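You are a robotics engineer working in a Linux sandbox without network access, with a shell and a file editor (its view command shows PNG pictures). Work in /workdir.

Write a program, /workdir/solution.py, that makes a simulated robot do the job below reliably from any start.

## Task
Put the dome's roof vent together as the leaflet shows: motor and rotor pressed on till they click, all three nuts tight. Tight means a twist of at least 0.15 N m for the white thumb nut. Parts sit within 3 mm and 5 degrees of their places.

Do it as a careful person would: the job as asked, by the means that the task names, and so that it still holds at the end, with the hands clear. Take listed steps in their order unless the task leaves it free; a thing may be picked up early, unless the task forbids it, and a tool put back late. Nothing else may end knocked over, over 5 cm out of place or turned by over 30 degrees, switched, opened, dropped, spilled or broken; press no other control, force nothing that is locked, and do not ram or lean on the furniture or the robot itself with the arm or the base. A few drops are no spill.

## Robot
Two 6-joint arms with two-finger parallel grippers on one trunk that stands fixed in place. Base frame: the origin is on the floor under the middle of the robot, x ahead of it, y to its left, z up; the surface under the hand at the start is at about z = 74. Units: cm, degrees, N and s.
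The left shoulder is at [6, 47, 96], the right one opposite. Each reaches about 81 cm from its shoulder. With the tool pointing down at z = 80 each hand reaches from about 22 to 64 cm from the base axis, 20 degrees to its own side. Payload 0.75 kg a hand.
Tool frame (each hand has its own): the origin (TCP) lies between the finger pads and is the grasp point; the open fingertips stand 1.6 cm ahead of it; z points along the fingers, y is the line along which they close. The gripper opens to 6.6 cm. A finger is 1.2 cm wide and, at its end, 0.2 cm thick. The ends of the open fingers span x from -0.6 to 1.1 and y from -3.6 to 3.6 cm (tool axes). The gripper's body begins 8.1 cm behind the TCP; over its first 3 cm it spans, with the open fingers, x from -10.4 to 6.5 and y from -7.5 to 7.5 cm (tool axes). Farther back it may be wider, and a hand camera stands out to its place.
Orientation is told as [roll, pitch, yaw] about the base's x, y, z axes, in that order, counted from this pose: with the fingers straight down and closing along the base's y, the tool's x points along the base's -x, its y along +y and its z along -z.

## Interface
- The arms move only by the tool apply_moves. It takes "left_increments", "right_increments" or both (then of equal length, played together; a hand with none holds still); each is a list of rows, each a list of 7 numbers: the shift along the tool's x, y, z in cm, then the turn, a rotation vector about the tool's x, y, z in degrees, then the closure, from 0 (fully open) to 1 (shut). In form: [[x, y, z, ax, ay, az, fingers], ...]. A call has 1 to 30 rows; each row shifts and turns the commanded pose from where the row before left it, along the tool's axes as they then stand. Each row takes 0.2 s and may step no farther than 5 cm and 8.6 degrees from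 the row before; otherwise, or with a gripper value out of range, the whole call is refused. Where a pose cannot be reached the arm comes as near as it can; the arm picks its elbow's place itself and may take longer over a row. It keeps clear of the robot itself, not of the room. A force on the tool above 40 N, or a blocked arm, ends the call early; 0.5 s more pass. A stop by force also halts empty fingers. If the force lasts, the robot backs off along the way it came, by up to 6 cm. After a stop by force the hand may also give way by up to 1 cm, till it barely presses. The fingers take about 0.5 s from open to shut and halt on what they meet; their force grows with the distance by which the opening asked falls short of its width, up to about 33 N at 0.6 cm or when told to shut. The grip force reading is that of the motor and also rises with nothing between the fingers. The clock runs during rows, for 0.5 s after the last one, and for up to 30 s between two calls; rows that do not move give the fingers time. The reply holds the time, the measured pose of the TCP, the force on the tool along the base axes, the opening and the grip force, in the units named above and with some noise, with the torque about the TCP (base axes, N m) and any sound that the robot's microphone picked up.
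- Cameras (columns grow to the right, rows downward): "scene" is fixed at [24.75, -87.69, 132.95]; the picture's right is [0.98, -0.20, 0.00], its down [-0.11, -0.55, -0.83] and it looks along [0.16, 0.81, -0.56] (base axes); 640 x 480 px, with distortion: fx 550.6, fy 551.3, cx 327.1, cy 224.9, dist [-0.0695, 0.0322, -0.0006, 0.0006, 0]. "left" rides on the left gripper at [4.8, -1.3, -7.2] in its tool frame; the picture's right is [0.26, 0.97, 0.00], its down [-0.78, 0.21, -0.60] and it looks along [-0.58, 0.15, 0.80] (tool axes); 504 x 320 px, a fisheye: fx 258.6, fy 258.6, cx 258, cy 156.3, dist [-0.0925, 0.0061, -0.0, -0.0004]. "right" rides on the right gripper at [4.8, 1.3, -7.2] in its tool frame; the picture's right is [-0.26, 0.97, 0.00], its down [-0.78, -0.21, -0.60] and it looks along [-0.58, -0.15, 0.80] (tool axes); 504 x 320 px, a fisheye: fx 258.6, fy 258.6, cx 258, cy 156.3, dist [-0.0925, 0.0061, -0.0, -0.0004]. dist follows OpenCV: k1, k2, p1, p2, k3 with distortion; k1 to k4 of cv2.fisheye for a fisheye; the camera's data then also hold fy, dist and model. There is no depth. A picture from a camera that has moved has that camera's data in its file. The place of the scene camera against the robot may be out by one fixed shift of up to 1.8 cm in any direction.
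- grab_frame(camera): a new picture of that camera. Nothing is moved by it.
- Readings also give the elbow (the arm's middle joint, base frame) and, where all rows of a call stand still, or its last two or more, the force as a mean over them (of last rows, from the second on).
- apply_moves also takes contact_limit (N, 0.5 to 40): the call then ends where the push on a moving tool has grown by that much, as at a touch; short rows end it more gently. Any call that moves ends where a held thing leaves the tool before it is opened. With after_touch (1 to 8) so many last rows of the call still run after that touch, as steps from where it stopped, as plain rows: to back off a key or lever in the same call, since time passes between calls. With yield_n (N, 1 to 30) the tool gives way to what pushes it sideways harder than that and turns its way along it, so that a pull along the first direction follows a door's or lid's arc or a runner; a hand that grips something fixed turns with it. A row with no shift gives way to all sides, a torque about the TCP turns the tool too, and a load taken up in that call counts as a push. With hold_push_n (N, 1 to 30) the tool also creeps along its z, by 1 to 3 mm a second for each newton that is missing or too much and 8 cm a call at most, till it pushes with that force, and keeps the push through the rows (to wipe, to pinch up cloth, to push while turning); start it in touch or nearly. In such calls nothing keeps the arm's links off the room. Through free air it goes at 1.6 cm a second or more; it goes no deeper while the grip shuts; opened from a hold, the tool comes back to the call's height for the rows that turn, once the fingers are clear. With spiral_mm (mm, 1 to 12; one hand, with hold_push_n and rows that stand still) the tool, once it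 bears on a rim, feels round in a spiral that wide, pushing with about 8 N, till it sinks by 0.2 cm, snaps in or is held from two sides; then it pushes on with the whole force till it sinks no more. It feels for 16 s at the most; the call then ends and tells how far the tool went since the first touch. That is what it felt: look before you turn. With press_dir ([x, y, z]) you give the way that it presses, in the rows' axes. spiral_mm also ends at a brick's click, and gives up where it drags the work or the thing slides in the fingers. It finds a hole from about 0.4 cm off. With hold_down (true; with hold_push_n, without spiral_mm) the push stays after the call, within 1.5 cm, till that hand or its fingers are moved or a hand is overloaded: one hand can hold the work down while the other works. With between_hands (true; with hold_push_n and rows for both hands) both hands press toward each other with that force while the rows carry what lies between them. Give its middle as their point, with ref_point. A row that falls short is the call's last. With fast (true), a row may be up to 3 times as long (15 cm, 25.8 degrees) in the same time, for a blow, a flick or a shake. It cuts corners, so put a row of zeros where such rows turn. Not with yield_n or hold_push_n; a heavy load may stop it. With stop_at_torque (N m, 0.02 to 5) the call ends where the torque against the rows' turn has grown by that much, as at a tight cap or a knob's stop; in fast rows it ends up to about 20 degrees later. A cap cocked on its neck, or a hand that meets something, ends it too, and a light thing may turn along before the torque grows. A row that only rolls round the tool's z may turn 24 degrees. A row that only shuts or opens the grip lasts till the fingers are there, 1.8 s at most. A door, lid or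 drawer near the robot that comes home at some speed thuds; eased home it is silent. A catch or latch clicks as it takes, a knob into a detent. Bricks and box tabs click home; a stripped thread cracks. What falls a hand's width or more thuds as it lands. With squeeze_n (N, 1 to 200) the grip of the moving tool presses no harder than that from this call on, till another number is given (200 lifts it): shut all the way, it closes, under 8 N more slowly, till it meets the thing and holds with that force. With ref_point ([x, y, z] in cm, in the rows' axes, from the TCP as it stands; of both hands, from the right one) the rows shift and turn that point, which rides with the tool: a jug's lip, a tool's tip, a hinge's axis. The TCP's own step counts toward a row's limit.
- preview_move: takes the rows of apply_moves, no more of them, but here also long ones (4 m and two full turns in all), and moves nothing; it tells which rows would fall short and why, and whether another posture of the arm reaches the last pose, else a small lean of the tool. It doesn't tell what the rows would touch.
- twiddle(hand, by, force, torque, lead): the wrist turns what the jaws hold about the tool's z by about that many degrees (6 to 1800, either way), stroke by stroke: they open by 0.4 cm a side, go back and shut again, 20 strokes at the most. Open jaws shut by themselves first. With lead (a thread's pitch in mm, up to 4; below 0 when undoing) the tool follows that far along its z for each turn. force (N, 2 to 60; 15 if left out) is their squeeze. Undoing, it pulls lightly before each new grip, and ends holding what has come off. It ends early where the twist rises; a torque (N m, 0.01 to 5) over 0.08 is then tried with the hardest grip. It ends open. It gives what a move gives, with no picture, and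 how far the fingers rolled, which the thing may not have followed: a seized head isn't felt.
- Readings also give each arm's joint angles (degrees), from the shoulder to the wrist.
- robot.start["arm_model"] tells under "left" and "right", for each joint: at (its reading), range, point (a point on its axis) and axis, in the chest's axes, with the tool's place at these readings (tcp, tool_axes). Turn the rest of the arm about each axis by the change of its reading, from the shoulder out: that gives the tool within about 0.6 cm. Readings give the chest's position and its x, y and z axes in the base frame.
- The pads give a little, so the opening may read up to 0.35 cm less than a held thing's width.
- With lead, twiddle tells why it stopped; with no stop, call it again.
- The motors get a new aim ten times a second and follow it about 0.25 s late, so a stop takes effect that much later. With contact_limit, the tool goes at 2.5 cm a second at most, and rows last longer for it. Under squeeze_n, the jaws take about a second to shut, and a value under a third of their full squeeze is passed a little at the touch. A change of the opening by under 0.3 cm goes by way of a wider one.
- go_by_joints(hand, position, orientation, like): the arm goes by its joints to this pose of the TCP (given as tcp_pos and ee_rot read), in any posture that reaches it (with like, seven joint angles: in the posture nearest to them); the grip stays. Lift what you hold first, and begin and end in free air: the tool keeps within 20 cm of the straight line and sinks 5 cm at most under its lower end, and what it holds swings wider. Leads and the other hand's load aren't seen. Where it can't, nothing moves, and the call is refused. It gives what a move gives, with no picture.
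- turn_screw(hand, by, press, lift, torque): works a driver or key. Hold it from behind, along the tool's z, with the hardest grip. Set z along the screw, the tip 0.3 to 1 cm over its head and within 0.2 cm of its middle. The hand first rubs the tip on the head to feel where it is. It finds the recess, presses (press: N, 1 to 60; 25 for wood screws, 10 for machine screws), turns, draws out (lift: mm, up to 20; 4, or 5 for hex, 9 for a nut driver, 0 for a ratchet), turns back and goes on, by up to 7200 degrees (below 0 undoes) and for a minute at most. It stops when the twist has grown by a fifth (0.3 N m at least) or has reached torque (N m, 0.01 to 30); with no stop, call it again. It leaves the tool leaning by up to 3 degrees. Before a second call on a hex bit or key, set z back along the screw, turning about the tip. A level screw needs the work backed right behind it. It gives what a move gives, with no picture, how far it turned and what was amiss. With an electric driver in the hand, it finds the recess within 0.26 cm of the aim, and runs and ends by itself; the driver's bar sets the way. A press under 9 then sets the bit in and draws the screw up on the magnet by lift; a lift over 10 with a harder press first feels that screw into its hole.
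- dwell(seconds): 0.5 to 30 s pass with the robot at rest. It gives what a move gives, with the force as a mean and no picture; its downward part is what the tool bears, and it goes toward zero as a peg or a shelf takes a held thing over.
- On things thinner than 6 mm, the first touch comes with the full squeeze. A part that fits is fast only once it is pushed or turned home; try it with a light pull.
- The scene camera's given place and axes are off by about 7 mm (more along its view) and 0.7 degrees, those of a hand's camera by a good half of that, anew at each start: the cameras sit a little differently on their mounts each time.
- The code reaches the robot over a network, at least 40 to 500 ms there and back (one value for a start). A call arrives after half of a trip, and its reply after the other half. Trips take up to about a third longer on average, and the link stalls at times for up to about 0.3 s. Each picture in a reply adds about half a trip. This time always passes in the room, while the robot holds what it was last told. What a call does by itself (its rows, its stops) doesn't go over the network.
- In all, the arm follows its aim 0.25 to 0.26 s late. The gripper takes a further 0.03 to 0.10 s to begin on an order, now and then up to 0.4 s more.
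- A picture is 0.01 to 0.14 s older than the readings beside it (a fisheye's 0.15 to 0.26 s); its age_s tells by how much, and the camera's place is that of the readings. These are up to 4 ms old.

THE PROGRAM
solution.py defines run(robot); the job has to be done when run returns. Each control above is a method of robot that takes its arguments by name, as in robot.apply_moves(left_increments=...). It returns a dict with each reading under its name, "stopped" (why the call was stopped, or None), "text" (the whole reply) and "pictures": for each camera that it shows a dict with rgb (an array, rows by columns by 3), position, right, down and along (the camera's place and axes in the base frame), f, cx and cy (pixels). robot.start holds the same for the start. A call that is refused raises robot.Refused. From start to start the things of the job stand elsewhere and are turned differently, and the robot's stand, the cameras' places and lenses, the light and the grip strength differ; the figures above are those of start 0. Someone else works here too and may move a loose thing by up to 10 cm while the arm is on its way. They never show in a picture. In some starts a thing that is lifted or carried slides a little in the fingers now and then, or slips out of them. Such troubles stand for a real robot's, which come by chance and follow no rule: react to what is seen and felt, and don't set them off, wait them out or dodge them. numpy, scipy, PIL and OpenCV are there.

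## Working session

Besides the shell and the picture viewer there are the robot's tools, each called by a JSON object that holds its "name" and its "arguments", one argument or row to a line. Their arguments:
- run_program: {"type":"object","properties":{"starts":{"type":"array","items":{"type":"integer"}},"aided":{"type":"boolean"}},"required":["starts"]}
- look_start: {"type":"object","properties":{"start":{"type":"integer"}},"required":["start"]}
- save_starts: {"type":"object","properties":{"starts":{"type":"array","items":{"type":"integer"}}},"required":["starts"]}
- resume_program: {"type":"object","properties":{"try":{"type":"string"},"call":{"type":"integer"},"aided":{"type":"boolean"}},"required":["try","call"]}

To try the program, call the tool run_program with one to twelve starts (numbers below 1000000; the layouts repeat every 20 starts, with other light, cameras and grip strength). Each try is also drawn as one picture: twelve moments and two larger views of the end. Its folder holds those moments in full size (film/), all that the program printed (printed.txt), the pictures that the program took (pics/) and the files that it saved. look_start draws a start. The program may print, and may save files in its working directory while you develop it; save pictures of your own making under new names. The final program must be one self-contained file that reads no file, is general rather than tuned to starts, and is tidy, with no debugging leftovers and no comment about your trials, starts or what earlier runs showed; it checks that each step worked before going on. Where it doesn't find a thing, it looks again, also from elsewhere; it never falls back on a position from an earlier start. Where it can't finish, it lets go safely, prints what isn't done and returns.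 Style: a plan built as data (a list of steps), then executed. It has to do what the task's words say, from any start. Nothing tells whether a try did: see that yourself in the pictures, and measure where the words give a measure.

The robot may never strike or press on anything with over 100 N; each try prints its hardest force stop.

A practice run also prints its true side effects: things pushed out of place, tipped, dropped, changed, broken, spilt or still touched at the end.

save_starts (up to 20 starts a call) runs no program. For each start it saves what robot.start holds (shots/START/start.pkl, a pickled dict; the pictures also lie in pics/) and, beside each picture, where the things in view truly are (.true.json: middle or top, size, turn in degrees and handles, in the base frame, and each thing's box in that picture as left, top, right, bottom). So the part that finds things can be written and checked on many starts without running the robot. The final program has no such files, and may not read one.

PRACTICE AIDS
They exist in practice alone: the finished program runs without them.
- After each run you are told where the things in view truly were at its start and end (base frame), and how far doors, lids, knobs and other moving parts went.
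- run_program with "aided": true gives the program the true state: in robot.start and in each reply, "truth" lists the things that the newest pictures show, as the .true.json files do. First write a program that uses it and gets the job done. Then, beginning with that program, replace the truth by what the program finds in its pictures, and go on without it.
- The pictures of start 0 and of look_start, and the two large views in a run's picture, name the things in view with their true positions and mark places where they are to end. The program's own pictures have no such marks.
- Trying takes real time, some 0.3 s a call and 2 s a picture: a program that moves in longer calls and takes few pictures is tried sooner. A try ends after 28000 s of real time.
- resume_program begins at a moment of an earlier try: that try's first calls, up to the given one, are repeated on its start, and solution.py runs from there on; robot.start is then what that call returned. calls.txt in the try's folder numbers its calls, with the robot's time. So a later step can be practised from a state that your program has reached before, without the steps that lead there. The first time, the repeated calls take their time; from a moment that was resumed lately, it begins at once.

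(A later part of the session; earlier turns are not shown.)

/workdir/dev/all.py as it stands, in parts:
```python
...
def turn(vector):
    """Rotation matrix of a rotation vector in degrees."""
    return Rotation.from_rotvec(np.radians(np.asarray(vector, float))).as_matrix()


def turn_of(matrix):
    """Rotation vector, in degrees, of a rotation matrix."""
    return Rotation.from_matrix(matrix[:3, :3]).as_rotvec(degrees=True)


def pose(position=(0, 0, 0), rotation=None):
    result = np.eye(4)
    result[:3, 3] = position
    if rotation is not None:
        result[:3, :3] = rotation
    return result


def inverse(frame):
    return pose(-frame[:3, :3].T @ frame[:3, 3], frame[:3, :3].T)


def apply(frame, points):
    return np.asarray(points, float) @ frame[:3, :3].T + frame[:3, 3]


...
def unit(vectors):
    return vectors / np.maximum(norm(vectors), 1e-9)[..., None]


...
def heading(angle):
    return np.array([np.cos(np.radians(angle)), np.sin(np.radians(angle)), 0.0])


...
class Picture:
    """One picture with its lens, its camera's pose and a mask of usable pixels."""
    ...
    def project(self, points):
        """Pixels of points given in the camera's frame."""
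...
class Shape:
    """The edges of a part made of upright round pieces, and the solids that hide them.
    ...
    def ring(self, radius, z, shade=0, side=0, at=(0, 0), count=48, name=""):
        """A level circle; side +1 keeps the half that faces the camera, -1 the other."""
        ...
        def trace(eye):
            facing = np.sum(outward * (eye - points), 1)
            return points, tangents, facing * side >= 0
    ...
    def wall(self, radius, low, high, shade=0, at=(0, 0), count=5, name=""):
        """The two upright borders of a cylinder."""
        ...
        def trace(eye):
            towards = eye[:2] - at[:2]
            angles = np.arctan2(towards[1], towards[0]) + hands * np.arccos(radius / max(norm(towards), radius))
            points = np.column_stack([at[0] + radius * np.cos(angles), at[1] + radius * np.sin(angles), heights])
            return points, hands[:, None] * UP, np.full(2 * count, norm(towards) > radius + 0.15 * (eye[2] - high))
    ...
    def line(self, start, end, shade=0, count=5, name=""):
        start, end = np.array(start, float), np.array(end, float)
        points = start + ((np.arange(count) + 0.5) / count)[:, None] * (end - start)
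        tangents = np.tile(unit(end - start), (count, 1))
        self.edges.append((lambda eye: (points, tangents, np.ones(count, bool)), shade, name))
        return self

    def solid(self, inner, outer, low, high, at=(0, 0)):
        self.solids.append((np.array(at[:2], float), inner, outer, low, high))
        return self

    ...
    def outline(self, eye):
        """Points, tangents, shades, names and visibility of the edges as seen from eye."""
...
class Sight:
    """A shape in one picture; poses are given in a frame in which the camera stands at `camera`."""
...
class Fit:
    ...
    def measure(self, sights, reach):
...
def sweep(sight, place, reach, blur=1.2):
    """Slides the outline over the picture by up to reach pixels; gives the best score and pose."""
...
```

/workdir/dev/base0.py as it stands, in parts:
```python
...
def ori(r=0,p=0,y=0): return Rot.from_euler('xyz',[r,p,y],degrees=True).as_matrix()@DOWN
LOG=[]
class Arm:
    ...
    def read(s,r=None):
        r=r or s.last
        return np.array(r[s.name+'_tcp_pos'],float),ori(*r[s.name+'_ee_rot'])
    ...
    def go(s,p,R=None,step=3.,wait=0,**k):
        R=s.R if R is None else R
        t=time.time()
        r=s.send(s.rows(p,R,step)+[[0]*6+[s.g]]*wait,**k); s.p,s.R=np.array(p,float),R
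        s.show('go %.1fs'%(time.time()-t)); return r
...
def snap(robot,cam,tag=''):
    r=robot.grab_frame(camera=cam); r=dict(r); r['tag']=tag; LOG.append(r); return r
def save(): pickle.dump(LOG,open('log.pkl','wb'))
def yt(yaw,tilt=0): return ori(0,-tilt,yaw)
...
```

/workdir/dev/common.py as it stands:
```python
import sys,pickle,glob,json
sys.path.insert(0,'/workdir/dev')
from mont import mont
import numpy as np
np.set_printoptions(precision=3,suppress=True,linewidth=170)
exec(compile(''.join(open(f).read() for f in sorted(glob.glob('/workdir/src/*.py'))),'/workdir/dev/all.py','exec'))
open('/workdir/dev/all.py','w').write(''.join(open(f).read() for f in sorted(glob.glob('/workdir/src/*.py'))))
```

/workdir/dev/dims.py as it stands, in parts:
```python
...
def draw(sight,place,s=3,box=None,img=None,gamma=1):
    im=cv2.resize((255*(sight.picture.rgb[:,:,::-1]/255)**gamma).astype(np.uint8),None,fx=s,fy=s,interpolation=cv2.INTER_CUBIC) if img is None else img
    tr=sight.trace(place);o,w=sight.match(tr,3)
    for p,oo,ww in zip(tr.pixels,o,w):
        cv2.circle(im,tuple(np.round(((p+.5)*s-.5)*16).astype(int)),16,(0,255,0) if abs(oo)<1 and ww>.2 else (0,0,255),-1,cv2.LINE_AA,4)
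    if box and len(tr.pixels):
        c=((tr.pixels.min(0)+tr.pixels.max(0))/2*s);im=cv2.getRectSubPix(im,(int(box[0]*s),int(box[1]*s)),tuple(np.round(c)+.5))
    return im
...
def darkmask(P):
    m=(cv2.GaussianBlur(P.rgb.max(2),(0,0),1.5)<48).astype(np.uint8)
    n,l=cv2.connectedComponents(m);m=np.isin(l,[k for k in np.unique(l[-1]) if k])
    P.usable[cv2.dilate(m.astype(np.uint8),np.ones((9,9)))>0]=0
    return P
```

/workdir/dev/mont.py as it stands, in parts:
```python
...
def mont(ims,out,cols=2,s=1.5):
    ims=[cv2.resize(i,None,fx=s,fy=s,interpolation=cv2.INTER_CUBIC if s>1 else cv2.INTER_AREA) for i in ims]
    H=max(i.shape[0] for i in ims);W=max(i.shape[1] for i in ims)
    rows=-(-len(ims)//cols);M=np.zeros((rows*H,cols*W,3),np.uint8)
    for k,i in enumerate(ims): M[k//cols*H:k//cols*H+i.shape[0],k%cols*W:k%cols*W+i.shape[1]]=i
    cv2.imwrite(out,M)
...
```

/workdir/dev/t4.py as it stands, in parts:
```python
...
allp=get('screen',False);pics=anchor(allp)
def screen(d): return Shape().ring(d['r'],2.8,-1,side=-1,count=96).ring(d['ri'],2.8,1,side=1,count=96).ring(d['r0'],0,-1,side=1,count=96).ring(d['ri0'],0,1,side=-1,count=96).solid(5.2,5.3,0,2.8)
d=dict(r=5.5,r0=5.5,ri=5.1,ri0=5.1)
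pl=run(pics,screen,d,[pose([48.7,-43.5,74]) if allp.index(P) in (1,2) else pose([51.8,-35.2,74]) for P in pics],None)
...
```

View /workdir/pics/b.png

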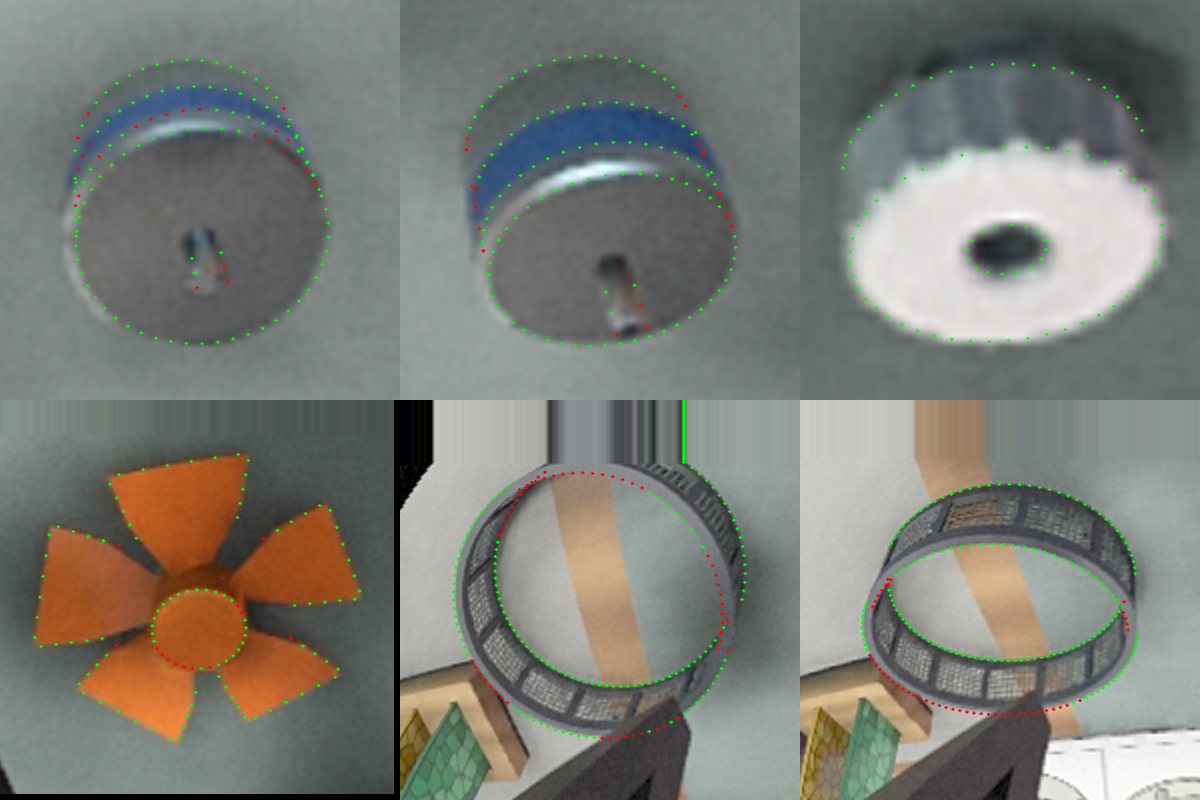

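```bash
cd /workdir/dev; cat > t5.py <<'E'
from dims import *
from scipy.optimize import least_squares
L=pickle.load(open('/workdir/runs/004_start0/log.pkl','rb'))
def tool(r,n): return pose(r[n+'_tcp_pos'],Rotation.from_euler('xyz',r[n+'_ee_rot'],degrees=True).as_matrix()@FINGERS_DOWN)
sets=[]
for n in ('right','left'):
    g=[]
    for r in L:
        if r['tag']=='finger' and n in r['pictures']:
            P=Picture(r['pictures'][n]);M=inverse(tool(r['read'],n))@P.camera;P.camera=M;g.append((P,r['w']))
    for P,w in g: P.camera=g[0][0].camera
    sets.append(g)
for s in range(1,20):
    dd=pickle.load(open(f'/workdir/shots/{s}/start.pkl','rb'))
    for n in ('right','left'):
        P=Picture(dd['pictures'][n]);P.camera=inverse(tool(dd,n))@P.camera;sets.append([(P,6.6)])
def fingers(d,w):
    s=Shape()
    for sg in (1,-1):
        def p(x,y,z): return [x,sg*(w/2+y),z]
        B=p(d['bx'],d['by'],1.6);C=p(d['cx'],d['cy'],-4);A=p(d['ax'],d['ay'],1.6);D=p(d['dx'],d['dy'],-1.5)
        if w>3: s.line(p(.35,d['ty'],d['tz']),p(1.,d['ty'],d['tz']),-sg,6)
        if w>1: s.line(C,B,-sg,16)
        s.line(A,D,-sg,16)
    return s
d=dict(bx=.2,by=0,cx=-.6,cy=0,ax=1.15,ay=.1,dx=1.7,dy=1.2,ty=0,tz=1.6)
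# seed the outer edge
P=sets[0][0][0]
def ray(P,p): return P.camera[:3,:3]@P.ray(((p[0]+.5)/1.75-.5,(p[1]+.5)/1.75-.5))
def res(x):
    o=[];c=P.camera[:3,3]+x[2:5]
    for w,sg,a,b in ((6.6,-1,(303,206),(110,336)),(6.6,1,(581,137),(800,178)),(1.59,-1,(401,177),(201,307)),(1.59,1,(470,157),(648,201))):
        n=unit(np.cross(ray(P,a),ray(P,b)));A=np.array([1.15,sg*(w/2+.1),1.6])-c
        o+=[n@(np.array([x[0],sg*(w/2+x[1]),-1.5])-c),*np.cross(A,ray(P,a))]
    return o
x=least_squares(res,[1.7,1.2,0,0,0]).x;print(x);d['dx'],d['dy']=x[:2]
places=[]
for g in sets:
    S=Sight(g[0][0],fingers(d,6.6));places.append(sweep(S,np.eye(4),24)[1])
free=[k for k in d if k not in()];sp=np.array([.25,.25,.25,.3,.3,.3]);d0=dict(d)
for reach in (8,6,6,4,4,3,3,2,2,2):
    n=len(free);N=np.eye(n)/.3**2;b=-np.array([d[k]-d0[k] for k in free])/.09;sc=[]
    for i,g in enumerate(sets):
        SS=[Sight(P,fingers(d,w)) for P,w in g]
        f=Fit(SS,places[i],sp,(reach,),expected=np.eye(4));places[i]=f.place;sc.append(f.score)
        J,o,w,_=f.measure(SS,reach);D=[]
        for S,(P,ww) in zip(SS,g):
            tr=S.trace(f.place);eye=inverse(tr.to_camera)[:3,3]
            D.append(np.array([np.sum((P.project(apply(tr.to_camera,fingers({**d,k:d[k]+.01},ww).outline(eye)[0][tr.index]))-tr.pixels)*tr.left,1)/.01 for k in free]).T)
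        D=np.vstack(D);w=w/(1+(o/(.5*reach))**2)**2
        A=J.T@(J*w[:,None])+np.diag(1/sp**2);B=J.T@(D*w[:,None]);dr=np.r_[f.place[:3,3],turn_of(f.place)]
        N+=D.T@(D*w[:,None])-B.T@np.linalg.solve(A,B);b+=D.T@(w*o)-B.T@np.linalg.solve(A,J.T@(w*o)-dr/sp**2)
    for k,v in zip(free,np.linalg.solve(N,b)): d[k]+=v
print({k:(round(float(d[k]),3),round(float(e),3)) for k,e in zip(free,np.sqrt(np.diag(np.linalg.inv(N))))},np.round(sc,2))
X=np.array([np.r_[p[:3,3],turn_of(p)] for p in places]);print(X[:2],X.mean(0),X.std(0),np.abs(X).max(0))
# bulge corners
c=(inverse(places[0])@P.camera)
def tri(obs):
    A=[];b=[]
    for w,sg,p in obs:
        r=c[:3,:3]@P.ray(((p[0]+.5)/1.75-.5,(p[1]+.5)/1.75-.5));Q=np.eye(3)-np.outer(r,r)
        A.append(Q@np.diag([1,sg,1]));b.append(Q@(c[:3,3]-[0,sg*w/2,0]))
    return np.linalg.lstsq(np.vstack(A),np.hstack(b),rcond=None)[:2]
P=sets[0][0][0];c=inverse(places[0])@P.camera
print(tri([(1.59,1,(530,236)),(6.6,1,(775,187)),(1.59,-1,(235,305)),(6.6,-1,(112,333))]))
print(tri([(1.59,1,(722,186)),(6.6,1,(858,164)),(1.59,-1,(135,318)),(6.6,-1,(66,338))]))
E
python3 t5.py
```

```text
[ 1.736  1.619  0.135  0.161 -0.643]
{'bx': (0.48, 0.061), 'by': (0.056, 0.027), 'cx': (-0.052, 0.055), 'cy': (-0.163, 0.023), 'ax': (1.594, 0.047), 'ay': (-0.527, 0.123), 'dx': (2.263, 0.046), 'dy': (0.951, 0.122), 'ty': (-0.124, 0.023), 'tz': (1.504, 0.075)} [0.1  0.06 0.1  0.11 0.15 0.15 0.19 0.11 0.22 0.2  0.26 0.08 0.23 0.17 0.21 0.16 0.18 0.21 0.22 0.14 0.26 0.14 0.08 0.2  0.17 0.12 0.2  0.09 0.19 0.19 0.23 0.18 0.2
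 0.16 0.21 0.19 0.16 0.18 0.26 0.14]
[[ 0.696 -0.029  0.22   0.157  0.051 -0.11 ]
 [ 0.216 -0.713 -0.086  0.033 -0.028 -0.036]] [ 0.03  -0.252 -0.002  0.002 -0.004 -0.002] [0.369 0.557 0.238 0.047 0.02  0.041] [0.807 1.113 0.637 0.157 0.051 0.11 ]
(array([ 2.176,  0.584, -4.45 ]), array([0.005]))
(array([ 2.201,  2.446, -4.286]), array([0.012]))
```

```bash
cd /workdir/dev; sed -i 's/,-sg,/,sg,/g' t5.py; cat >> t5.py <<'E'
mont([draw(Sight(sets[i][j][0],fingers(d,sets[i][j][1])),places[i],1.7,gamma=.6) for i,j in ((0,5),(1,2))],'/workdir/pics/b.png',2,1)
E
python3 t5.py
sed -i "s/ring(d\['r'\],2.8,-1/ring(d['r'],d['h'],-1/; s/ring(d\['ri'\],2.8,1/ring(d['ri'],d['h'],1/; s/d\['r0'\]/d['r']/; s/d\['ri0'\]/d['ri']/; s/d=dict(r=5.5,r0=5.5,ri=5.1,ri0=5.1)/d=dict(r=5.4,ri=5.1,h=2.5)/" t4.py; python3 t4.py | tail -4
```

```text
[ 1.736  1.619  0.135  0.161 -0.643]
{'bx': (0.024, 0.045), 'by': (-0.006, 0.01), 'cx': (-1.994, 0.044), 'cy': (0.55, 0.009), 'ax': (0.987, 0.04), 'ay': (0.203, 0.032), 'dx': (1.607, 0.04), 'dy': (1.547, 0.032), 'ty': (-0.005, 0.008), 'tz': (1.579, 0.045)} [0.94 0.93 0.95 0.94 0.92 0.64 0.95 0.94 0.64 0.98 0.96 0.94 0.98 0.96 0.98 0.96 0.97 0.95 0.96 0.65 0.93 0.95 0.92 0.95 0.92 0.67 0.9  0.98 0.91 0.69 0.64 0.97 0.77
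 0.64 0.96 0.61 0.93 0.9  0.94 0.63]
[[ 0.114 -0.171  0.44  -0.102 -0.065 -0.11 ]
 [ 0.117 -0.138 -0.081  0.051  0.05   0.24 ]] [-0.032  0.008  0.01   0.004  0.003  0.043] [0.268 0.25  0.301 0.106 0.088 0.221] [0.645 0.653 0.92  0.247 0.293 0.73 ]
(array([ 2.623,  0.756, -4.483]), array([0.014]))
(array([ 2.659,  2.721, -4.322]), array([0.002]))
{'r': (5.363, 0.02), 'ri': (5.06, 0.014), 'h': (2.684, 0.035)} [0.59 0.63 0.81]
[ 0.047 -0.109 -0.004]
[-0.103  0.249 -0.013]
[-0.269  0.245  0.013]
```

```bash
cd /workdir/dev; python3 - <<'E'
s=open('t5.py').read()
s=s.replace("places.append(sweep(S,np.eye(4),24)[1])","places.append(max((sweep(S,pose(S.camera[:3,2]*k),24) for k in np.arange(-1,1.1,.25)),key=lambda a:a[0])[1])")
s=s.replace("d=dict(bx=.2,by=0,cx=-.6,cy=0,ax=1.15,ay=.1,","d=dict(bx=.02,by=0,cx=-2,cy=.55,ax=1.,ay=.2,").replace(";d['dx'],d['dy']=x[:2]",";d['dx'],d['dy']=1.6,1.55")
open('t5.py','w').write(s)
E
python3 t5.py; cd ..; cat dev/base0.py > solution.py; cat >> solution.py <<'E'
def run(robot):
    R=Arm(robot,'right');L=Arm(robot,'left')
    L.go([35,22,100],ori())
    def rec(tag,pic=True):
        r=snap(robot,'right',tag) if pic else {'tag':tag}
        if not pic: LOG.append(r)
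        r['read']={k:v for k,v in R.last.items() if k not in('pictures','text')}; r['cmd']=(R.p.copy(),R.R.copy())
    p0=np.array([47.,-15,87]);R0=yt(38)
    R.go(p0+[0,0,5],R0);R.go(p0);rec('rest')
    for i in range(6):
        R.last=robot.dwell(seconds=1);rec('rest')
    for ax in ([0,0,1],[.79,.61,0],[-.61,.79,0]):
        n=10 if ax[2] else 5
        for sg,m in((1,n),(-1,2*n-(5 if ax[2] else 0)),(1,5)):
            for i in range(m):
                R.go(R.p+np.array(ax)*.25*sg);rec(str(ax))
    for a in (0,20,40,60,30,0,-30,-60,0):
        R.go(R.p,yt(38+a));rec('roll')
    pickle.dump({k:v for k,v in robot.start.items()},open('start.pkl','wb'))
    save()
    print('\n'*1500)
E
```

```text
[ 1.736  1.619  0.135  0.161 -0.643]
{'bx': (-0.148, 0.045), 'by': (0.012, 0.01), 'cx': (-2.172, 0.044), 'cy': (0.57, 0.009), 'ax': (0.918, 0.04), 'ay': (0.291, 0.032), 'dx': (1.535, 0.04), 'dy': (1.64, 0.031), 'ty': (-0.001, 0.008), 'tz': (1.769, 0.045)} [0.94 0.92 0.95 0.92 0.9  0.94 0.94 0.93 0.96 0.97 0.96 0.92 0.95 0.94 0.98 0.94 0.96 0.95 0.96 0.92 0.93 0.93 0.92 0.96 0.9  0.95 0.9  0.97 0.89 0.94 0.96 0.96 0.97
 0.94 0.97 0.94 0.93 0.9  0.94 0.96]
[[ 0.218 -0.172  0.251 -0.087 -0.103 -0.083]
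 [ 0.22  -0.138 -0.27   0.056  0.048  0.241]] [-0.008 -0.01   0.005  0.023  0.001  0.034] [0.348 0.271 0.407 0.104 0.104 0.185] [1.002 0.652 1.108 0.271 0.295 0.506]
(array([ 2.518,  0.754, -4.298]), array([0.014]))
(array([ 2.553,  2.72 , -4.135]), array([0.002]))
```

{"name": "run_program", "arguments": {
  "starts": [0],
  "aided": true
}}

```text
start 0: the program ran to its end; ended at 136 s after 174 calls; force stops 0; side effects: none; picture: runs/005_start0/film.png
truly, at the start (base frame, cm): vent housing middle [48.2, -14.2, 77.8], turned -90.0 degrees; insect screen middle [51.8, -35.2, 75.4], turned -86.0 degrees; solar hood middle [50.7, 5.8, 75.0], turned -90.0 degrees; fan motor middle [29.8, -17.8, 75.7], turned -105.0 degrees; fan rotor middle [36.7, -31.1, 75.0], turned -90.0 degrees; white thumb nut middle [29.5, 3.2, 74.8], turned -123.0 degrees; white thumb nut middle [28.7, -9.0, 74.8], turned -67.0 degrees; white thumb nut middle [34.9, -5.3, 74.8], turned -82.0 degrees; brass post middle [35.7, -59.2, 79.8], turned -90.0 degrees; brass post middle [40.7, -59.2, 79.8], turned -90.0 degrees; green mosaic pane middle [54.7, -52.9, 79.4], turned 0.0 degrees; yellow mosaic pane middle [54.7, -56.5, 79.4], turned 0.0 degrees; vent leaflet middle [72.0, -31.2, 87.3], turned -90.0 degrees; brass post middle [35.7, -64.2, 79.8], turned -90.0 degrees; brass post middle [40.7, -64.2, 79.8], turned -90.0 degrees; purple mosaic pane middle [54.7, -60.1, 79.4], turned 0.0 degrees
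truly, at the end (base frame, cm): vent housing middle [48.2, -14.2, 77.8], turned -90.0 degrees; insect screen middle [51.8, -35.2, 75.4], turned -86.0 degrees; solar hood middle [50.7, 5.8, 75.0], turned -90.0 degrees; fan motor middle [29.8, -17.8, 75.7], turned -105.0 degrees; fan rotor middle [36.7, -31.1, 75.0], turned -90.0 degrees; white thumb nut middle [29.5, 3.2, 74.8], turned -123.0 degrees; white thumb nut middle [28.7, -9.0, 74.8], turned -67.0 degrees; white thumb nut middle [34.9, -5.3, 74.8], turned -82.0 degrees; vent leaflet middle [72.0, -31.2, 87.3], turned -90.0 degrees; green mosaic pane middle [54.7, -52.9, 79.4], turned 0.0 degrees; yellow mosaic pane middle [54.7, -56.5, 79.4], turned 0.0 degrees
0] w 6.6 0.1 q [37.9, 38.8, 0.0, 68.3, -0.2, 73.1, -59.4] None []
go 1.5s right t 126.3 cmd [ 47. -15.  87.] err [ 0.09 -0.05 -0.2 ] [-0.2 -0.   0.1] F [3.8, 2.9, 2.0] T [-0.11, 0.19, 0.03] w 6.6 0.0 q [38.0, 38.8, 0.0, 68.4, -0.2, 73.0, -30.1] None []
go 1.6s right t 128.5 cmd [ 47. -15.  87.] err [ 0.06 -0.1  -0.22] [-0.4  0.1  0.2] F [0.2, -1.3, 0.9] T [0.03, 0.04, 0.02] w 6.6 0.0 q [38.0, 38.8, 0.0, 68.4, -0.3, 73.1, -0.2] None []
go 1.8s right t 130.7 cmd [ 47. -15.  87.] err [ 0.05 -0.11 -0.14] [-0.5  0.1  0.4] F [0.7, -0.6, 0.8] T [-0.05, 0.15, -0.04] w 6.6 0.1 q [38.0, 38.8, 0.0, 68.2, -0.4, 73.4, 29.7] None []
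go 1.5s right t 132.9 cmd [ 47. -15.  87.] err [ 0.06 -0.06 -0.15] [-0.4  0.1  0.5] F [-3.0, -2.7, 0.3] T [0.0, 0.08, 0.02] w 6.6 0.0 q [38.0, 38.9, 0.0, 68.2, -0.3, 73.3, 59.5] None []
go 2.0s right t 135.9 cmd [ 47. -15.  87.] err [ 0.1   0.01 -0.17] [-0.1  0.  -0.3] F [4.3, 3.4, 1.9] T [-0.06, 0.18, -0.03] w 6.6 0.1 q [38.0, 38.9, 0.0, 68.2, -0.1, 73.1, 0.2] None []
```

```bash
cd /workdir; cat > src/d_parts.py <<'E'
# ---------------------------------------------------------------- the parts (cm, origin under the middle)

CUP_FLOOR, CUP_TOP, LEDGE, RIM_TOP, POST_TOP, STUD_TOP = 0.3, 1.25, 3.0, 3.8, 5.8, 7.5
MOTOR_TOP, SHAFT_TOP, HUB_TOP, SCREEN_TOP, PLATE_TOP, KNOB_TOP, NUT_TOP = 2.45, 3.5, 2.0, 2.7, 0.4, 2.0, 1.7
STUDS = [6.8 * heading(angle) for angle in (0, 120, 240)]


def housing_shape():
    shape = Shape().ring(8.2, 0.3, 1, count=96, name="flange").ring(5.6, LEDGE, 1, side=1)
    shape.ring(4.775, RIM_TOP, -1, count=72).ring(5.03, RIM_TOP, 1, count=72)
    shape.ring(2.01, CUP_TOP, 1, count=36, name="cup").ring(1.62, CUP_TOP, -1, side=-1, count=24)
    shape.solid(4.8, 5.0, 0, RIM_TOP).solid(4.8, 5.6, LEDGE - 0.3, LEDGE).solid(1.65, 2.0, 0, CUP_TOP)
    for stud in STUDS:
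        shape.wall(0.675, 1, POST_TOP - 0.2, at=stud, count=10, name="post")
        shape.ring(0.675, POST_TOP, 1, at=stud, count=14, name="post")
        shape.solid(0, 0.675, 0, POST_TOP, stud).solid(0, 0.25, 0, STUD_TOP, stud)
        for side in (1, -1):
            offset = 0.3 * side * np.cross(UP, unit(stud)) + 0.28 * UP
            shape.line(2.3 * unit(stud) + offset, 4.4 * unit(stud) + offset, -side, name="spoke")
    return shape


def motor_shape():
    shape = Shape().ring(1.53, MOTOR_TOP, side=-1, name="top").ring(1.5, MOTOR_TOP, side=1, name="top")
    shape.ring(1.6, 1.9, side=1, name="band").ring(1.6, 1.05, side=1, name="band").ring(1.55, 0, side=1, count=24)
    return shape.wall(1.6, 0.4, 2.1).solid(0, 1.5, 0, MOTOR_TOP).solid(0, 0.17, 0, SHAFT_TOP)


def rotor_shape():
    shape = Shape().ring(1.09, HUB_TOP, count=32, name="hub").solid(0, 1.1, 0, HUB_TOP)
    for angle in range(0, 360, 72):
        root_low, tip_low, tip_high, root_high = np.array(
            [[2, -1.14, 0.33], [3.92, -1.61, 0.4], [3.92, 1.61, 1.07], [2, 1.14, 0.97]]) @ turn([0, 0, angle]).T
        shape.line(root_low, tip_low).line(tip_low, tip_high, count=7).line(tip_high, root_high)
    return shape


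def screen_shape():
    shape = Shape().ring(5.4, SCREEN_TOP, -1, side=-1, count=96).ring(5.08, SCREEN_TOP, 1, side=1, count=96)
    return shape.ring(5.4, 0, -1, side=1, count=96).ring(5.08, 0, 1, side=-1, count=96).solid(5.08, 5.4, 0, SCREEN_TOP)


def hood_shape():
    shape = Shape().ring(8.2, PLATE_TOP, 1, count=96, name="plate").ring(2.074, KNOB_TOP + 0.02, -1, name="cell")
    shape.ring(2.638, KNOB_TOP + 0.02, 1, side=-1).solid(0, 2.65, 0, KNOB_TOP).solid(0, 8.2, 0, PLATE_TOP)
    for angle in range(15, 360, 30):
        middle, across = 5.464 * heading(angle) + 0.46 * UP, 1.2 * heading(angle + 90)
        shape.line(middle - across, middle + across, -1, count=4, name="cell")
        for side in (1, -1):
            offset = 0.085 * side * heading(angle + 105) + 0.46 * UP
            shape.line(3.4 * heading(angle + 15) + offset, 5.4 * heading(angle + 15) + offset, -side, count=3, name="gap")
    for stud in STUDS:
        shape.ring(0.338, PLATE_TOP, -1, at=stud, count=10, name="hole")
    return shape


def nut_shape():
    shape = Shape().ring(1.23, NUT_TOP, 1, name="top").ring(0.312, NUT_TOP, -1, count=16, name="hole")
    return shape.ring(1.23, 0.83, side=1, count=32).solid(0, 1.23, 0.83, NUT_TOP).solid(0, 0.7, 0, 0.83)


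HOUSING, MOTOR, ROTOR = housing_shape(), motor_shape(), rotor_shape()
SCREEN, HOOD, NUT = screen_shape(), hood_shape(), nut_shape()


E
cd dev; cat > t6.py <<'E'
from dims import *
import time
L=pickle.load(open('/workdir/runs/005_start0/log.pkl','rb'));st=pickle.load(open('/workdir/runs/005_start0/start.pkl','rb'))
def tool(r,n): return pose(r[n+'_tcp_pos'],Rotation.from_euler('xyz',r[n+'_ee_rot'],degrees=True).as_matrix()@FINGERS_DOWN)
m=st['arm_model']['right'];ix=[0,1,3,4,5,6];at=np.array(m['at'])[ix];pt=np.array(m['point'])[ix]+[0,0,96];ax=np.array(m['axis'])[ix];T0=tool(st,'right')
def fk(q):
    T=np.eye(4)
    for a,p,d in zip(ax,pt,q-at): R=turn(a*d);T=T@pose(p-R@p,R)
    return T@T0
def err(A,B): return np.r_[A[:3,3]-B[:3,3],turn_of(A[:3,:3]@B[:3,:3].T)]
def ik(T,q):
    q=q.copy()
    for _ in range(4):
        F=fk(q);J=np.array([err(fk(q+.01*e),F)/.01 for e in np.eye(6)]).T;q+=np.linalg.solve(J,err(T,F))
    return q
if __name__=='__main__':
  H=pose([48.2,-14.2,74]);h=None;B=turn([0,0,38]);p0=np.array([47,-15,87]);cams=[]
  for r in L:
    P=darkmask(Picture(r['pictures']['right']));S=Sight(P,HOUSING)
    t=time.time();f=Fit([S],sweep(S,H if h is None else h,30 if h is None else 4)[1],[1,1,1,3,3,3]);h=f.place
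    T=tool(r['read'],'right');M=inverse(tool(L[0]['read'],'right'))@Picture(L[0]['pictures']['right']).camera
    T2=P.camera@inverse(M);Tt=H@inverse(h)@T2;C=pose(*r['cmd'])
    q=np.array(r['read']['right_joint angles'])[ix];qr=ik(T,q);qc=ik(C,q);qt=ik(Tt,q)
    f2=lambda v:' '.join('%5.2f'%x for x in v)
    print(r['tag'][:4],f2((C[:3,3]-p0)@B),'|',f2((T[:3,3]-p0)@B),'| late',f2((T2[:3,3]-T[:3,3])@B),'| true-read',f2((Tt[:3,3]-T2[:3,3])@B),'| qc-q',f2(qc-qr))
    if r['tag']=='roll': cams.append((inverse(h)@P.camera,T2))
  print(time.time()-t)
  # hand-eye: camera in housing = X T M
  from scipy.optimize import least_squares
  def res(x): return np.concatenate([err(inverse(H)@pose(H[:3,3]+x[:3],turn(x[3:6]))@inverse(H)@T@pose([*x[6:8],0],turn([*x[8:10],0]))@M,c)*[1,1,1,.3,.3,.3] for c,T in cams])
  o=least_squares(res,np.zeros(10));print(o.x,o.fun.reshape(-1,6).std(0))
E
python3 t6.py
```

```text
rest  0.00  0.00  0.00 |  0.09 -0.02  0.66 | late -0.00 -0.00  0.00 | true-read  0.23  0.28  0.17 | qc-q -0.02  0.75 -0.05  0.11 -0.00 -0.45
rest  0.00  0.00  0.00 |  0.07  0.01  0.56 | late -0.03 -0.03  0.03 | true-read  0.24  0.29  0.13 | qc-q -0.05  0.65 -0.07  0.11  0.01 -0.38
rest  0.00  0.00  0.00 |  0.05  0.01  0.48 | late -0.02  0.01  0.04 | true-read  0.21  0.28  0.12 | qc-q -0.05  0.65 -0.22  0.11  0.17 -0.39
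rest  0.00  0.00  0.00 |  0.03  0.04  0.43 | late -0.05 -0.03  0.03 | true-read  0.24  0.30  0.12 | qc-q -0.08  0.58 -0.20  0.11  0.11 -0.41
rest  0.00  0.00  0.00 |  0.02  0.05  0.39 | late -0.04 -0.03  0.03 | true-read  0.23  0.30  0.12 | qc-q -0.09  0.57 -0.26  0.11  0.19 -0.42
rest  0.00  0.00  0.00 |  0.00  0.05  0.33 | late -0.02 -0.05  0.03 | true-read  0.22  0.32  0.13 | qc-q -0.09  0.51 -0.26  0.11  0.15 -0.43
rest  0.00  0.00  0.00 | -0.01  0.06  0.29 | late -0.02 -0.05  0.03 | true-read  0.23  0.31  0.13 | qc-q -0.10  0.50 -0.32  0.11  0.23 -0.33
[0,   0.00  0.00  0.25 | -0.02  0.05  0.27 | late -0.01 -0.03  0.02 | true-read  0.22  0.29  0.14 | qc-q -0.10  0.28 -0.47  0.11  0.49 -0.33
[0,   0.00  0.00  0.50 | -0.14  0.07  0.31 | late -0.00 -0.00  0.03 | true-read  0.21  0.27  0.13 | qc-q -0.11  0.10 -0.55  0.10  0.36 -0.34
[0,   0.00  0.00  0.75 | -0.21  0.04  0.37 | late  0.00  0.03  0.05 | true-read  0.22  0.28  0.12 | qc-q -0.08 -0.01 -0.74  0.10  0.45 -0.31
[0,   0.00  0.00  1.00 | -0.21  0.05  0.52 | late -0.01 -0.01  0.04 | true-read  0.23  0.30  0.11 | qc-q -0.10 -0.21 -0.57  0.10  0.28 -0.32
[0,   0.00  0.00  1.25 | -0.22  0.06  0.58 | late  0.01 -0.02  0.07 | true-read  0.21  0.29  0.12 | qc-q -0.10 -0.38 -0.64  0.10  0.42 -0.23
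[0,   0.00  0.00  1.50 | -0.20  0.04  0.85 | late  0.04 -0.01  0.06 | true-read  0.20  0.31  0.11 | qc-q -0.08 -0.41 -0.55  0.10  0.36 -0.21
[0,   0.00  0.00  1.75 | -0.20  0.03  0.96 | late -0.00  0.01  0.04 | true-read  0.21  0.29  0.12 | qc-q -0.07 -0.64 -0.41  0.10  0.25 -0.19
[0,   0.00  0.00  2.00 | -0.26  0.04  1.02 | late -0.02 -0.04  0.05 | true-read  0.23  0.32  0.10 | qc-q -0.08 -0.76 -0.58  0.10  0.34 -0.21
[0,   0.00  0.00  2.25 | -0.17  0.03  1.34 | late -0.01 -0.02  0.04 | true-read  0.21  0.32  0.10 | qc-q -0.07 -0.91 -0.17  0.10  0.08 -0.19
[0,   0.00  0.00  2.50 | -0.20  0.03  1.38 | late -0.00 -0.02  0.04 | true-read  0.21  0.31  0.10 | qc-q -0.07 -1.04 -0.36  0.10  0.29 -0.19
[0,   0.00  0.00  2.25 | -0.16  0.04  1.43 | late -0.01 -0.01  0.05 | true-read  0.22  0.29  0.11 | qc-q -0.08 -0.87 -0.06  0.10 -0.07 -0.20
[0,   0.00  0.00  2.00 | -0.07  0.02  1.46 | late  0.03  0.01  0.02 | true-read  0.20  0.30  0.14 | qc-q -0.06 -0.76  0.29  0.10 -0.33 -0.18
[0,   0.00  0.00  1.75 |  0.02  0.03  1.46 | late -0.01 -0.03  0.03 | true-read  0.24  0.31  0.12 | qc-q -0.07 -0.60  0.51  0.10 -0.41 -0.20
[0,   0.00  0.00  1.50 |  0.10  0.03  1.43 | late  0.02 -0.01  0.04 | true-read  0.22  0.30  0.14 | qc-q -0.07 -0.41  0.59  0.10 -0.38 -0.19
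[0,   0.00  0.00  1.25 |  0.18  0.02  1.35 | late -0.02 -0.00 -0.07 | true-read  0.21  0.29  0.16 | qc-q -0.06 -0.26  0.67  0.10 -0.31 -0.19
[0,   0.00  0.00  1.00 |  0.18  0.01  1.21 | late -0.04 -0.01 -0.05 | true-read  0.26  0.29  0.17 | qc-q -0.05 -0.11  0.61  0.10 -0.30 -0.18
[0,   0.00  0.00  0.75 |  0.21 -0.00  1.04 | late -0.02 -0.01  0.02 | true-read  0.23  0.31  0.15 | qc-q -0.04  0.01  0.55  0.10 -0.16 -0.16
[0,   0.00  0.00  0.50 |  0.19  0.02  0.85 | late -0.01 -0.00  0.04 | true-read  0.22  0.28  0.13 | qc-q -0.06  0.18  0.37  0.11 -0.05 -0.19
[0,   0.00  0.00  0.25 |  0.20 -0.00  0.72 | late -0.04 -0.01  0.03 | true-read  0.24  0.27  0.13 | qc-q -0.03  0.31  0.36  0.11 -0.08 -0.16
[0,   0.00  0.00  0.00 |  0.22 -0.03  0.49 | late -0.02 -0.01  0.00 | true-read  0.23  0.30  0.15 | qc-q -0.01  0.37  0.30  0.11  0.03 -0.14
[0,   0.00  0.00 -0.25 |  0.13 -0.03  0.17 | late -0.01 -0.02 -0.01 | true-read  0.20  0.30  0.15 | qc-q -0.01  0.44  0.04  0.11  0.12 -0.14
[0,   0.00  0.00 -0.50 |  0.15 -0.00  0.02 | late -0.03 -0.04 -0.00 | true-read  0.24  0.28  0.14 | qc-q -0.04  0.47  0.18  0.11 -0.06 -0.17
[0,   0.00  0.00 -0.75 |  0.18 -0.04 -0.20 | late -0.01 -0.01  0.01 | true-read  0.20  0.28  0.15 | qc-q  0.00  0.37  0.43  0.11 -0.30 -0.13
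[0,   0.00  0.00 -1.00 |  0.20 -0.05 -0.37 | late -0.04 -0.00  0.02 | true-read  0.23  0.29  0.15 | qc-q  0.02  0.53  0.30  0.11 -0.13 -0.11
[0,   0.00  0.00 -1.25 |  0.16 -0.05 -0.69 | late -0.04 -0.01  0.03 | true-read  0.24  0.28  0.12 | qc-q  0.02  0.56  0.10  0.11  0.04 -0.12
[0,   0.00  0.00 -1.00 |  0.16 -0.06 -0.73 | late -0.05 -0.00  0.03 | true-read  0.23  0.28  0.11 | qc-q  0.03  0.37 -0.13  0.11  0.46 -0.11
[0,   0.00  0.00 -0.75 |  0.05 -0.03 -0.77 | late -0.01 -0.06  0.04 | true-read  0.23  0.29  0.12 | qc-q -0.01  0.17 -0.34  0.11  0.58 -0.14
[0,   0.00  0.00 -0.50 | -0.09 -0.04 -0.73 | late -0.01 -0.03  0.07 | true-read  0.23  0.29  0.10 | qc-q  0.01 -0.03 -0.41  0.11  0.34 -0.13
[0,   0.00  0.00 -0.25 | -0.19 -0.06 -0.70 | late  0.02 -0.03  0.06 | true-read  0.21  0.30  0.11 | qc-q  0.03 -0.21 -0.52  0.10  0.33 -0.11
[0,   0.00  0.00  0.00 | -0.13 -0.07 -0.52 | late  0.01 -0.02  0.06 | true-read  0.20  0.29  0.09 | qc-q  0.04 -0.36 -0.39  0.10  0.35 -0.09
[0.7  0.25 -0.00  0.00 |  0.21 -0.09 -0.06 | late -0.01  0.02  0.08 | true-read  0.22  0.27  0.09 | qc-q  0.06  0.12 -0.34  0.10  0.32 -0.07
[0.7  0.50 -0.00  0.00 |  0.47 -0.09  0.08 | late -0.01  0.00  0.03 | true-read  0.23  0.28  0.10 | qc-q  0.06  0.26 -0.31  0.10  0.25 -0.07
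[0.7  0.75 -0.00  0.00 |  0.72 -0.08 -0.01 | late -0.00 -0.01  0.05 | true-read  0.19  0.29  0.10 | qc-q  0.01  0.21 -0.40  0.21  0.39 -0.15
[0.7  1.00 -0.01  0.00 |  1.01 -0.08  0.01 | late -0.00  0.00  0.05 | true-read  0.22  0.26  0.14 | qc-q  0.01  0.13 -0.21  0.21  0.28 -0.15
[0.7  1.25 -0.01  0.00 |  1.26 -0.08  0.14 | late -0.00 -0.01  0.05 | true-read  0.20  0.26  0.13 | qc-q  0.00  0.22 -0.13  0.21  0.11 -0.15
[0.7  1.00 -0.01  0.00 |  1.17 -0.08  0.00 | late -0.05 -0.00 -0.00 | true-read  0.25  0.26  0.15 | qc-q  0.00 -0.31  0.57  0.21 -0.16 -0.15
[0.7  0.75 -0.00  0.00 |  0.82 -0.07 -0.46 | late  0.00 -0.01  0.04 | true-read  0.23  0.27  0.15 | qc-q -0.00 -0.84  0.62  0.21 -0.28 -0.16
[0.7  0.50 -0.00  0.00 |  0.46 -0.07 -0.99 | late -0.01 -0.00  0.03 | true-read  0.22  0.27  0.10 | qc-q -0.01 -1.40  0.58  0.21 -0.28 -0.16
[0.7  0.25 -0.00  0.00 |  0.14 -0.07 -1.35 | late -0.01 -0.01  0.04 | true-read  0.23  0.31  0.10 | qc-q  0.00 -1.89  0.74  0.21 -0.45 -0.15
[0.7  0.00  0.00  0.00 | -0.18 -0.08 -1.50 | late -0.02 -0.01  0.05 | true-read  0.23  0.31  0.11 | qc-q  0.01 -1.84  0.34  0.21 -0.10 -0.15
[0.7 -0.25  0.00  0.00 | -0.40 -0.06 -1.41 | late -0.01 -0.03  0.03 | true-read  0.23  0.30  0.11 | qc-q -0.01 -1.83  0.49  0.21 -0.26 -0.17
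[0.7 -0.50  0.00  0.00 | -0.60 -0.07 -1.34 | late -0.02  0.02  0.04 | true-read  0.23  0.27  0.10 | qc-q  0.00 -1.89  0.72  0.21 -0.43 -0.16
[0.7 -0.75  0.00  0.00 | -0.91 -0.06 -1.41 | late -0.01 -0.03  0.03 | true-read  0.26  0.30  0.12 | qc-q -0.00 -1.81  0.42  0.21 -0.21 -0.17
[0.7 -1.00  0.01  0.00 | -1.11 -0.07 -1.47 | late -0.03  0.02  0.05 | true-read  0.26  0.27  0.10 | qc-q  0.01 -1.96  0.55  0.21 -0.20 -0.16
[0.7 -1.25  0.01  0.00 | -1.29 -0.08 -1.35 | late  0.01  0.01  0.04 | true-read  0.24  0.31  0.10 | qc-q  0.02 -1.93  0.73  0.21 -0.30 -0.15
[0.7 -1.00  0.01  0.00 | -1.30 -0.07 -1.33 | late  0.02  0.00  0.05 | true-read  0.24  0.31  0.10 | qc-q  0.01 -1.40 -0.18  0.21  0.08 -0.16
[0.7 -0.75  0.00  0.00 | -1.13 -0.05 -1.18 | late -0.00  0.01  0.06 | true-read  0.23  0.28  0.11 | qc-q -0.01 -0.90 -0.76  0.21  0.46 -0.18
[0.7 -0.50  0.00  0.00 | -0.78 -0.06 -0.68 | late  0.00  0.01  0.07 | true-read  0.22  0.28  0.09 | qc-q -0.01 -0.39 -0.67  0.21  0.36 -0.17
[0.7 -0.25  0.00  0.00 | -0.39 -0.04 -0.17 | late -0.03 -0.05  0.06 | true-read  0.23  0.32  0.10 | qc-q -0.03  0.10 -0.52  0.21  0.32 -0.19
[0.7  0.00  0.00  0.00 | -0.10 -0.05  0.12 | late  0.02 -0.00  0.03 | true-read  0.20  0.28  0.14 | qc-q -0.02  0.44 -0.56  0.21  0.32 -0.19
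[-0.  0.00  0.25  0.00 | -0.06  0.14  0.11 | late -0.02 -0.01  0.05 | true-read  0.24  0.29  0.12 | qc-q  0.05  0.35 -0.41  0.21  0.26 -0.01
[-0.  0.00  0.50  0.00 | -0.00  0.24  0.16 | late -0.02 -0.00  0.04 | true-read  0.22  0.31  0.12 | qc-q  0.21  0.26 -0.16  0.21  0.09  0.14
[-0.  0.00  0.75  0.00 |  0.01  0.47  0.16 | late -0.01 -0.02  0.06 | true-read  0.21  0.31  0.12 | qc-q  0.23  0.31 -0.25  0.21  0.23  0.16
[-0.  0.01  1.00  0.00 |  0.03  0.80  0.16 | late -0.02 -0.01  0.04 | true-read  0.23  0.32  0.12 | qc-q  0.14  0.06  0.22  0.21 -0.28  0.08
[-0.  0.01  1.25  0.00 |  0.04  1.19  0.16 | late  0.01 -0.03  0.06 | true-read  0.21  0.32  0.10 | qc-q -0.01  0.03  0.26  0.21 -0.30 -0.07
[-0.  0.01  1.00  0.00 |  0.06  1.18  0.13 | late  0.02 -0.04  0.06 | true-read  0.21  0.31  0.10 | qc-q -0.27 -0.03  0.32  0.21 -0.29 -0.33
[-0.  0.00  0.75  0.00 |  0.11  0.93  0.13 | late -0.04 -0.01  0.04 | true-read  0.23  0.29  0.13 | qc-q -0.28 -0.14  0.52  0.21 -0.38 -0.44
[-0.  0.00  0.50  0.00 |  0.07  0.68  0.14 | late  0.03  0.02  0.04 | true-read  0.20  0.28  0.11 | qc-q -0.28 -0.05  0.37  0.21 -0.32 -0.44
[-0.  0.00  0.25  0.00 |  0.11  0.48  0.14 | late -0.01 -0.02  0.05 | true-read  0.22  0.29  0.10 | qc-q -0.33 -0.15  0.55  0.21 -0.40 -0.49
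[-0.  0.00  0.00  0.00 |  0.10  0.15  0.11 | late -0.01 -0.03  0.05 | true-read  0.21  0.30  0.12 | qc-q -0.24 -0.15  0.49  0.21 -0.34 -0.40
[-0. -0.00 -0.25  0.00 |  0.10 -0.15  0.09 | late -0.00 -0.02  0.05 | true-read  0.21  0.30  0.12 | qc-q -0.18 -0.23  0.59  0.21 -0.46 -0.34
[-0. -0.00 -0.50  0.00 |  0.10 -0.39  0.09 | late -0.01 -0.00  0.03 | true-read  0.22  0.26  0.14 | qc-q -0.19 -0.23  0.59  0.21 -0.46 -0.25
[-0. -0.00 -0.75  0.00 |  0.11 -0.63  0.11 | late -0.02 -0.04  0.03 | true-read  0.23  0.30  0.11 | qc-q -0.21 -0.23  0.64  0.21 -0.51 -0.27
[-0. -0.01 -1.00  0.00 |  0.11 -0.92  0.07 | late -0.03 -0.09  0.06 | true-read  0.24  0.31  0.11 | qc-q -0.17 -0.26  0.61  0.21 -0.45 -0.23
[-0. -0.01 -1.25  0.00 |  0.09 -1.28  0.08 | late  0.01 -0.04  0.03 | true-read  0.22  0.30  0.13 | qc-q -0.05 -0.23  0.58  0.21 -0.45 -0.21
[-0. -0.01 -1.00  0.00 |  0.10 -1.31  0.08 | late  0.00 -0.00  0.03 | true-read  0.23  0.28  0.13 | qc-q  0.27 -0.27  0.65  0.21 -0.47  0.11
[-0. -0.00 -0.75  0.00 |  0.11 -0.93  0.08 | late -0.01 -0.00 -0.02 | true-read  0.22  0.27  0.16 | qc-q  0.12 -0.28  0.67  0.21 -0.48  0.06
[-0. -0.00 -0.50  0.00 |  0.08 -0.71  0.02 | late  0.00  0.01  0.04 | true-read  0.23  0.29  0.13 | qc-q  0.15 -0.24  0.48  0.21 -0.33  0.09
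[-0. -0.00 -0.25  0.00 |  0.07 -0.38 -0.01 | late  0.01 -0.03  0.05 | true-read  0.22  0.28  0.13 | qc-q  0.07 -0.23  0.40  0.21 -0.27  0.01
[-0.  0.00  0.00  0.00 |  0.01 -0.26 -0.05 | late  0.01  0.00  0.01 | true-read  0.22  0.27  0.13 | qc-q  0.21 -0.28  0.41  0.21 -0.43  0.15
roll  0.00  0.00  0.00 | -0.02 -0.25 -0.09 | late  0.02  0.01  0.01 | true-read  0.22  0.27  0.14 | qc-q  0.20 -0.24  0.26  0.21 -0.32  0.14
roll  0.00  0.00  0.00 |  0.02 -0.26 -0.13 | late -0.05 -0.01  0.03 | true-read  0.17  0.36  0.13 | qc-q  0.21 -0.32  0.33  0.20 -0.25 -0.45
roll  0.00  0.00  0.00 | -0.01 -0.17 -0.16 | late -0.02 -0.03  0.06 | true-read  0.08  0.39  0.11 | qc-q  0.15 -0.31  0.24  0.12 -0.23 -0.29
roll  0.00  0.00  0.00 |  0.02 -0.12 -0.18 | late -0.02 -0.05  0.04 | true-read -0.03  0.44  0.12 | qc-q  0.08 -0.30  0.19  0.13 -0.08 -0.55
roll  0.00  0.00  0.00 |  0.04 -0.09 -0.20 | late -0.03 -0.02  0.03 | true-read  0.15  0.40  0.13 | qc-q  0.03 -0.31  0.16  0.20  0.03  0.08
roll  0.00  0.00  0.00 | -0.01 -0.12 -0.22 | late  0.02 -0.02  0.06 | true-read  0.20  0.30  0.09 | qc-q  0.01 -0.34  0.17  0.31 -0.13  0.12
roll  0.00  0.00  0.00 | -0.03 -0.12 -0.14 | late -0.01  0.03  0.04 | true-read  0.28  0.14  0.09 | qc-q  0.00 -0.34  0.34  0.35 -0.42  0.30
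roll  0.00  0.00  0.00 |  0.01 -0.08 -0.15 | late  0.04  0.02  0.04 | true-read  0.19  0.00  0.08 | qc-q -0.02 -0.34  0.31  0.30 -0.27  0.39
roll  0.00  0.00  0.00 |  0.08 -0.05 -0.17 | late -0.02  0.01  0.03 | true-read  0.23  0.27  0.13 | qc-q  0.02 -0.37  0.33  0.10 -0.06 -0.31
0.036531925201416016
[-0.301  0.679  0.146  2.55   0.776  0.41  -0.255  0.127  0.049 -0.181] [0.02  0.014 0.02  0.007 0.007 0.021]
```

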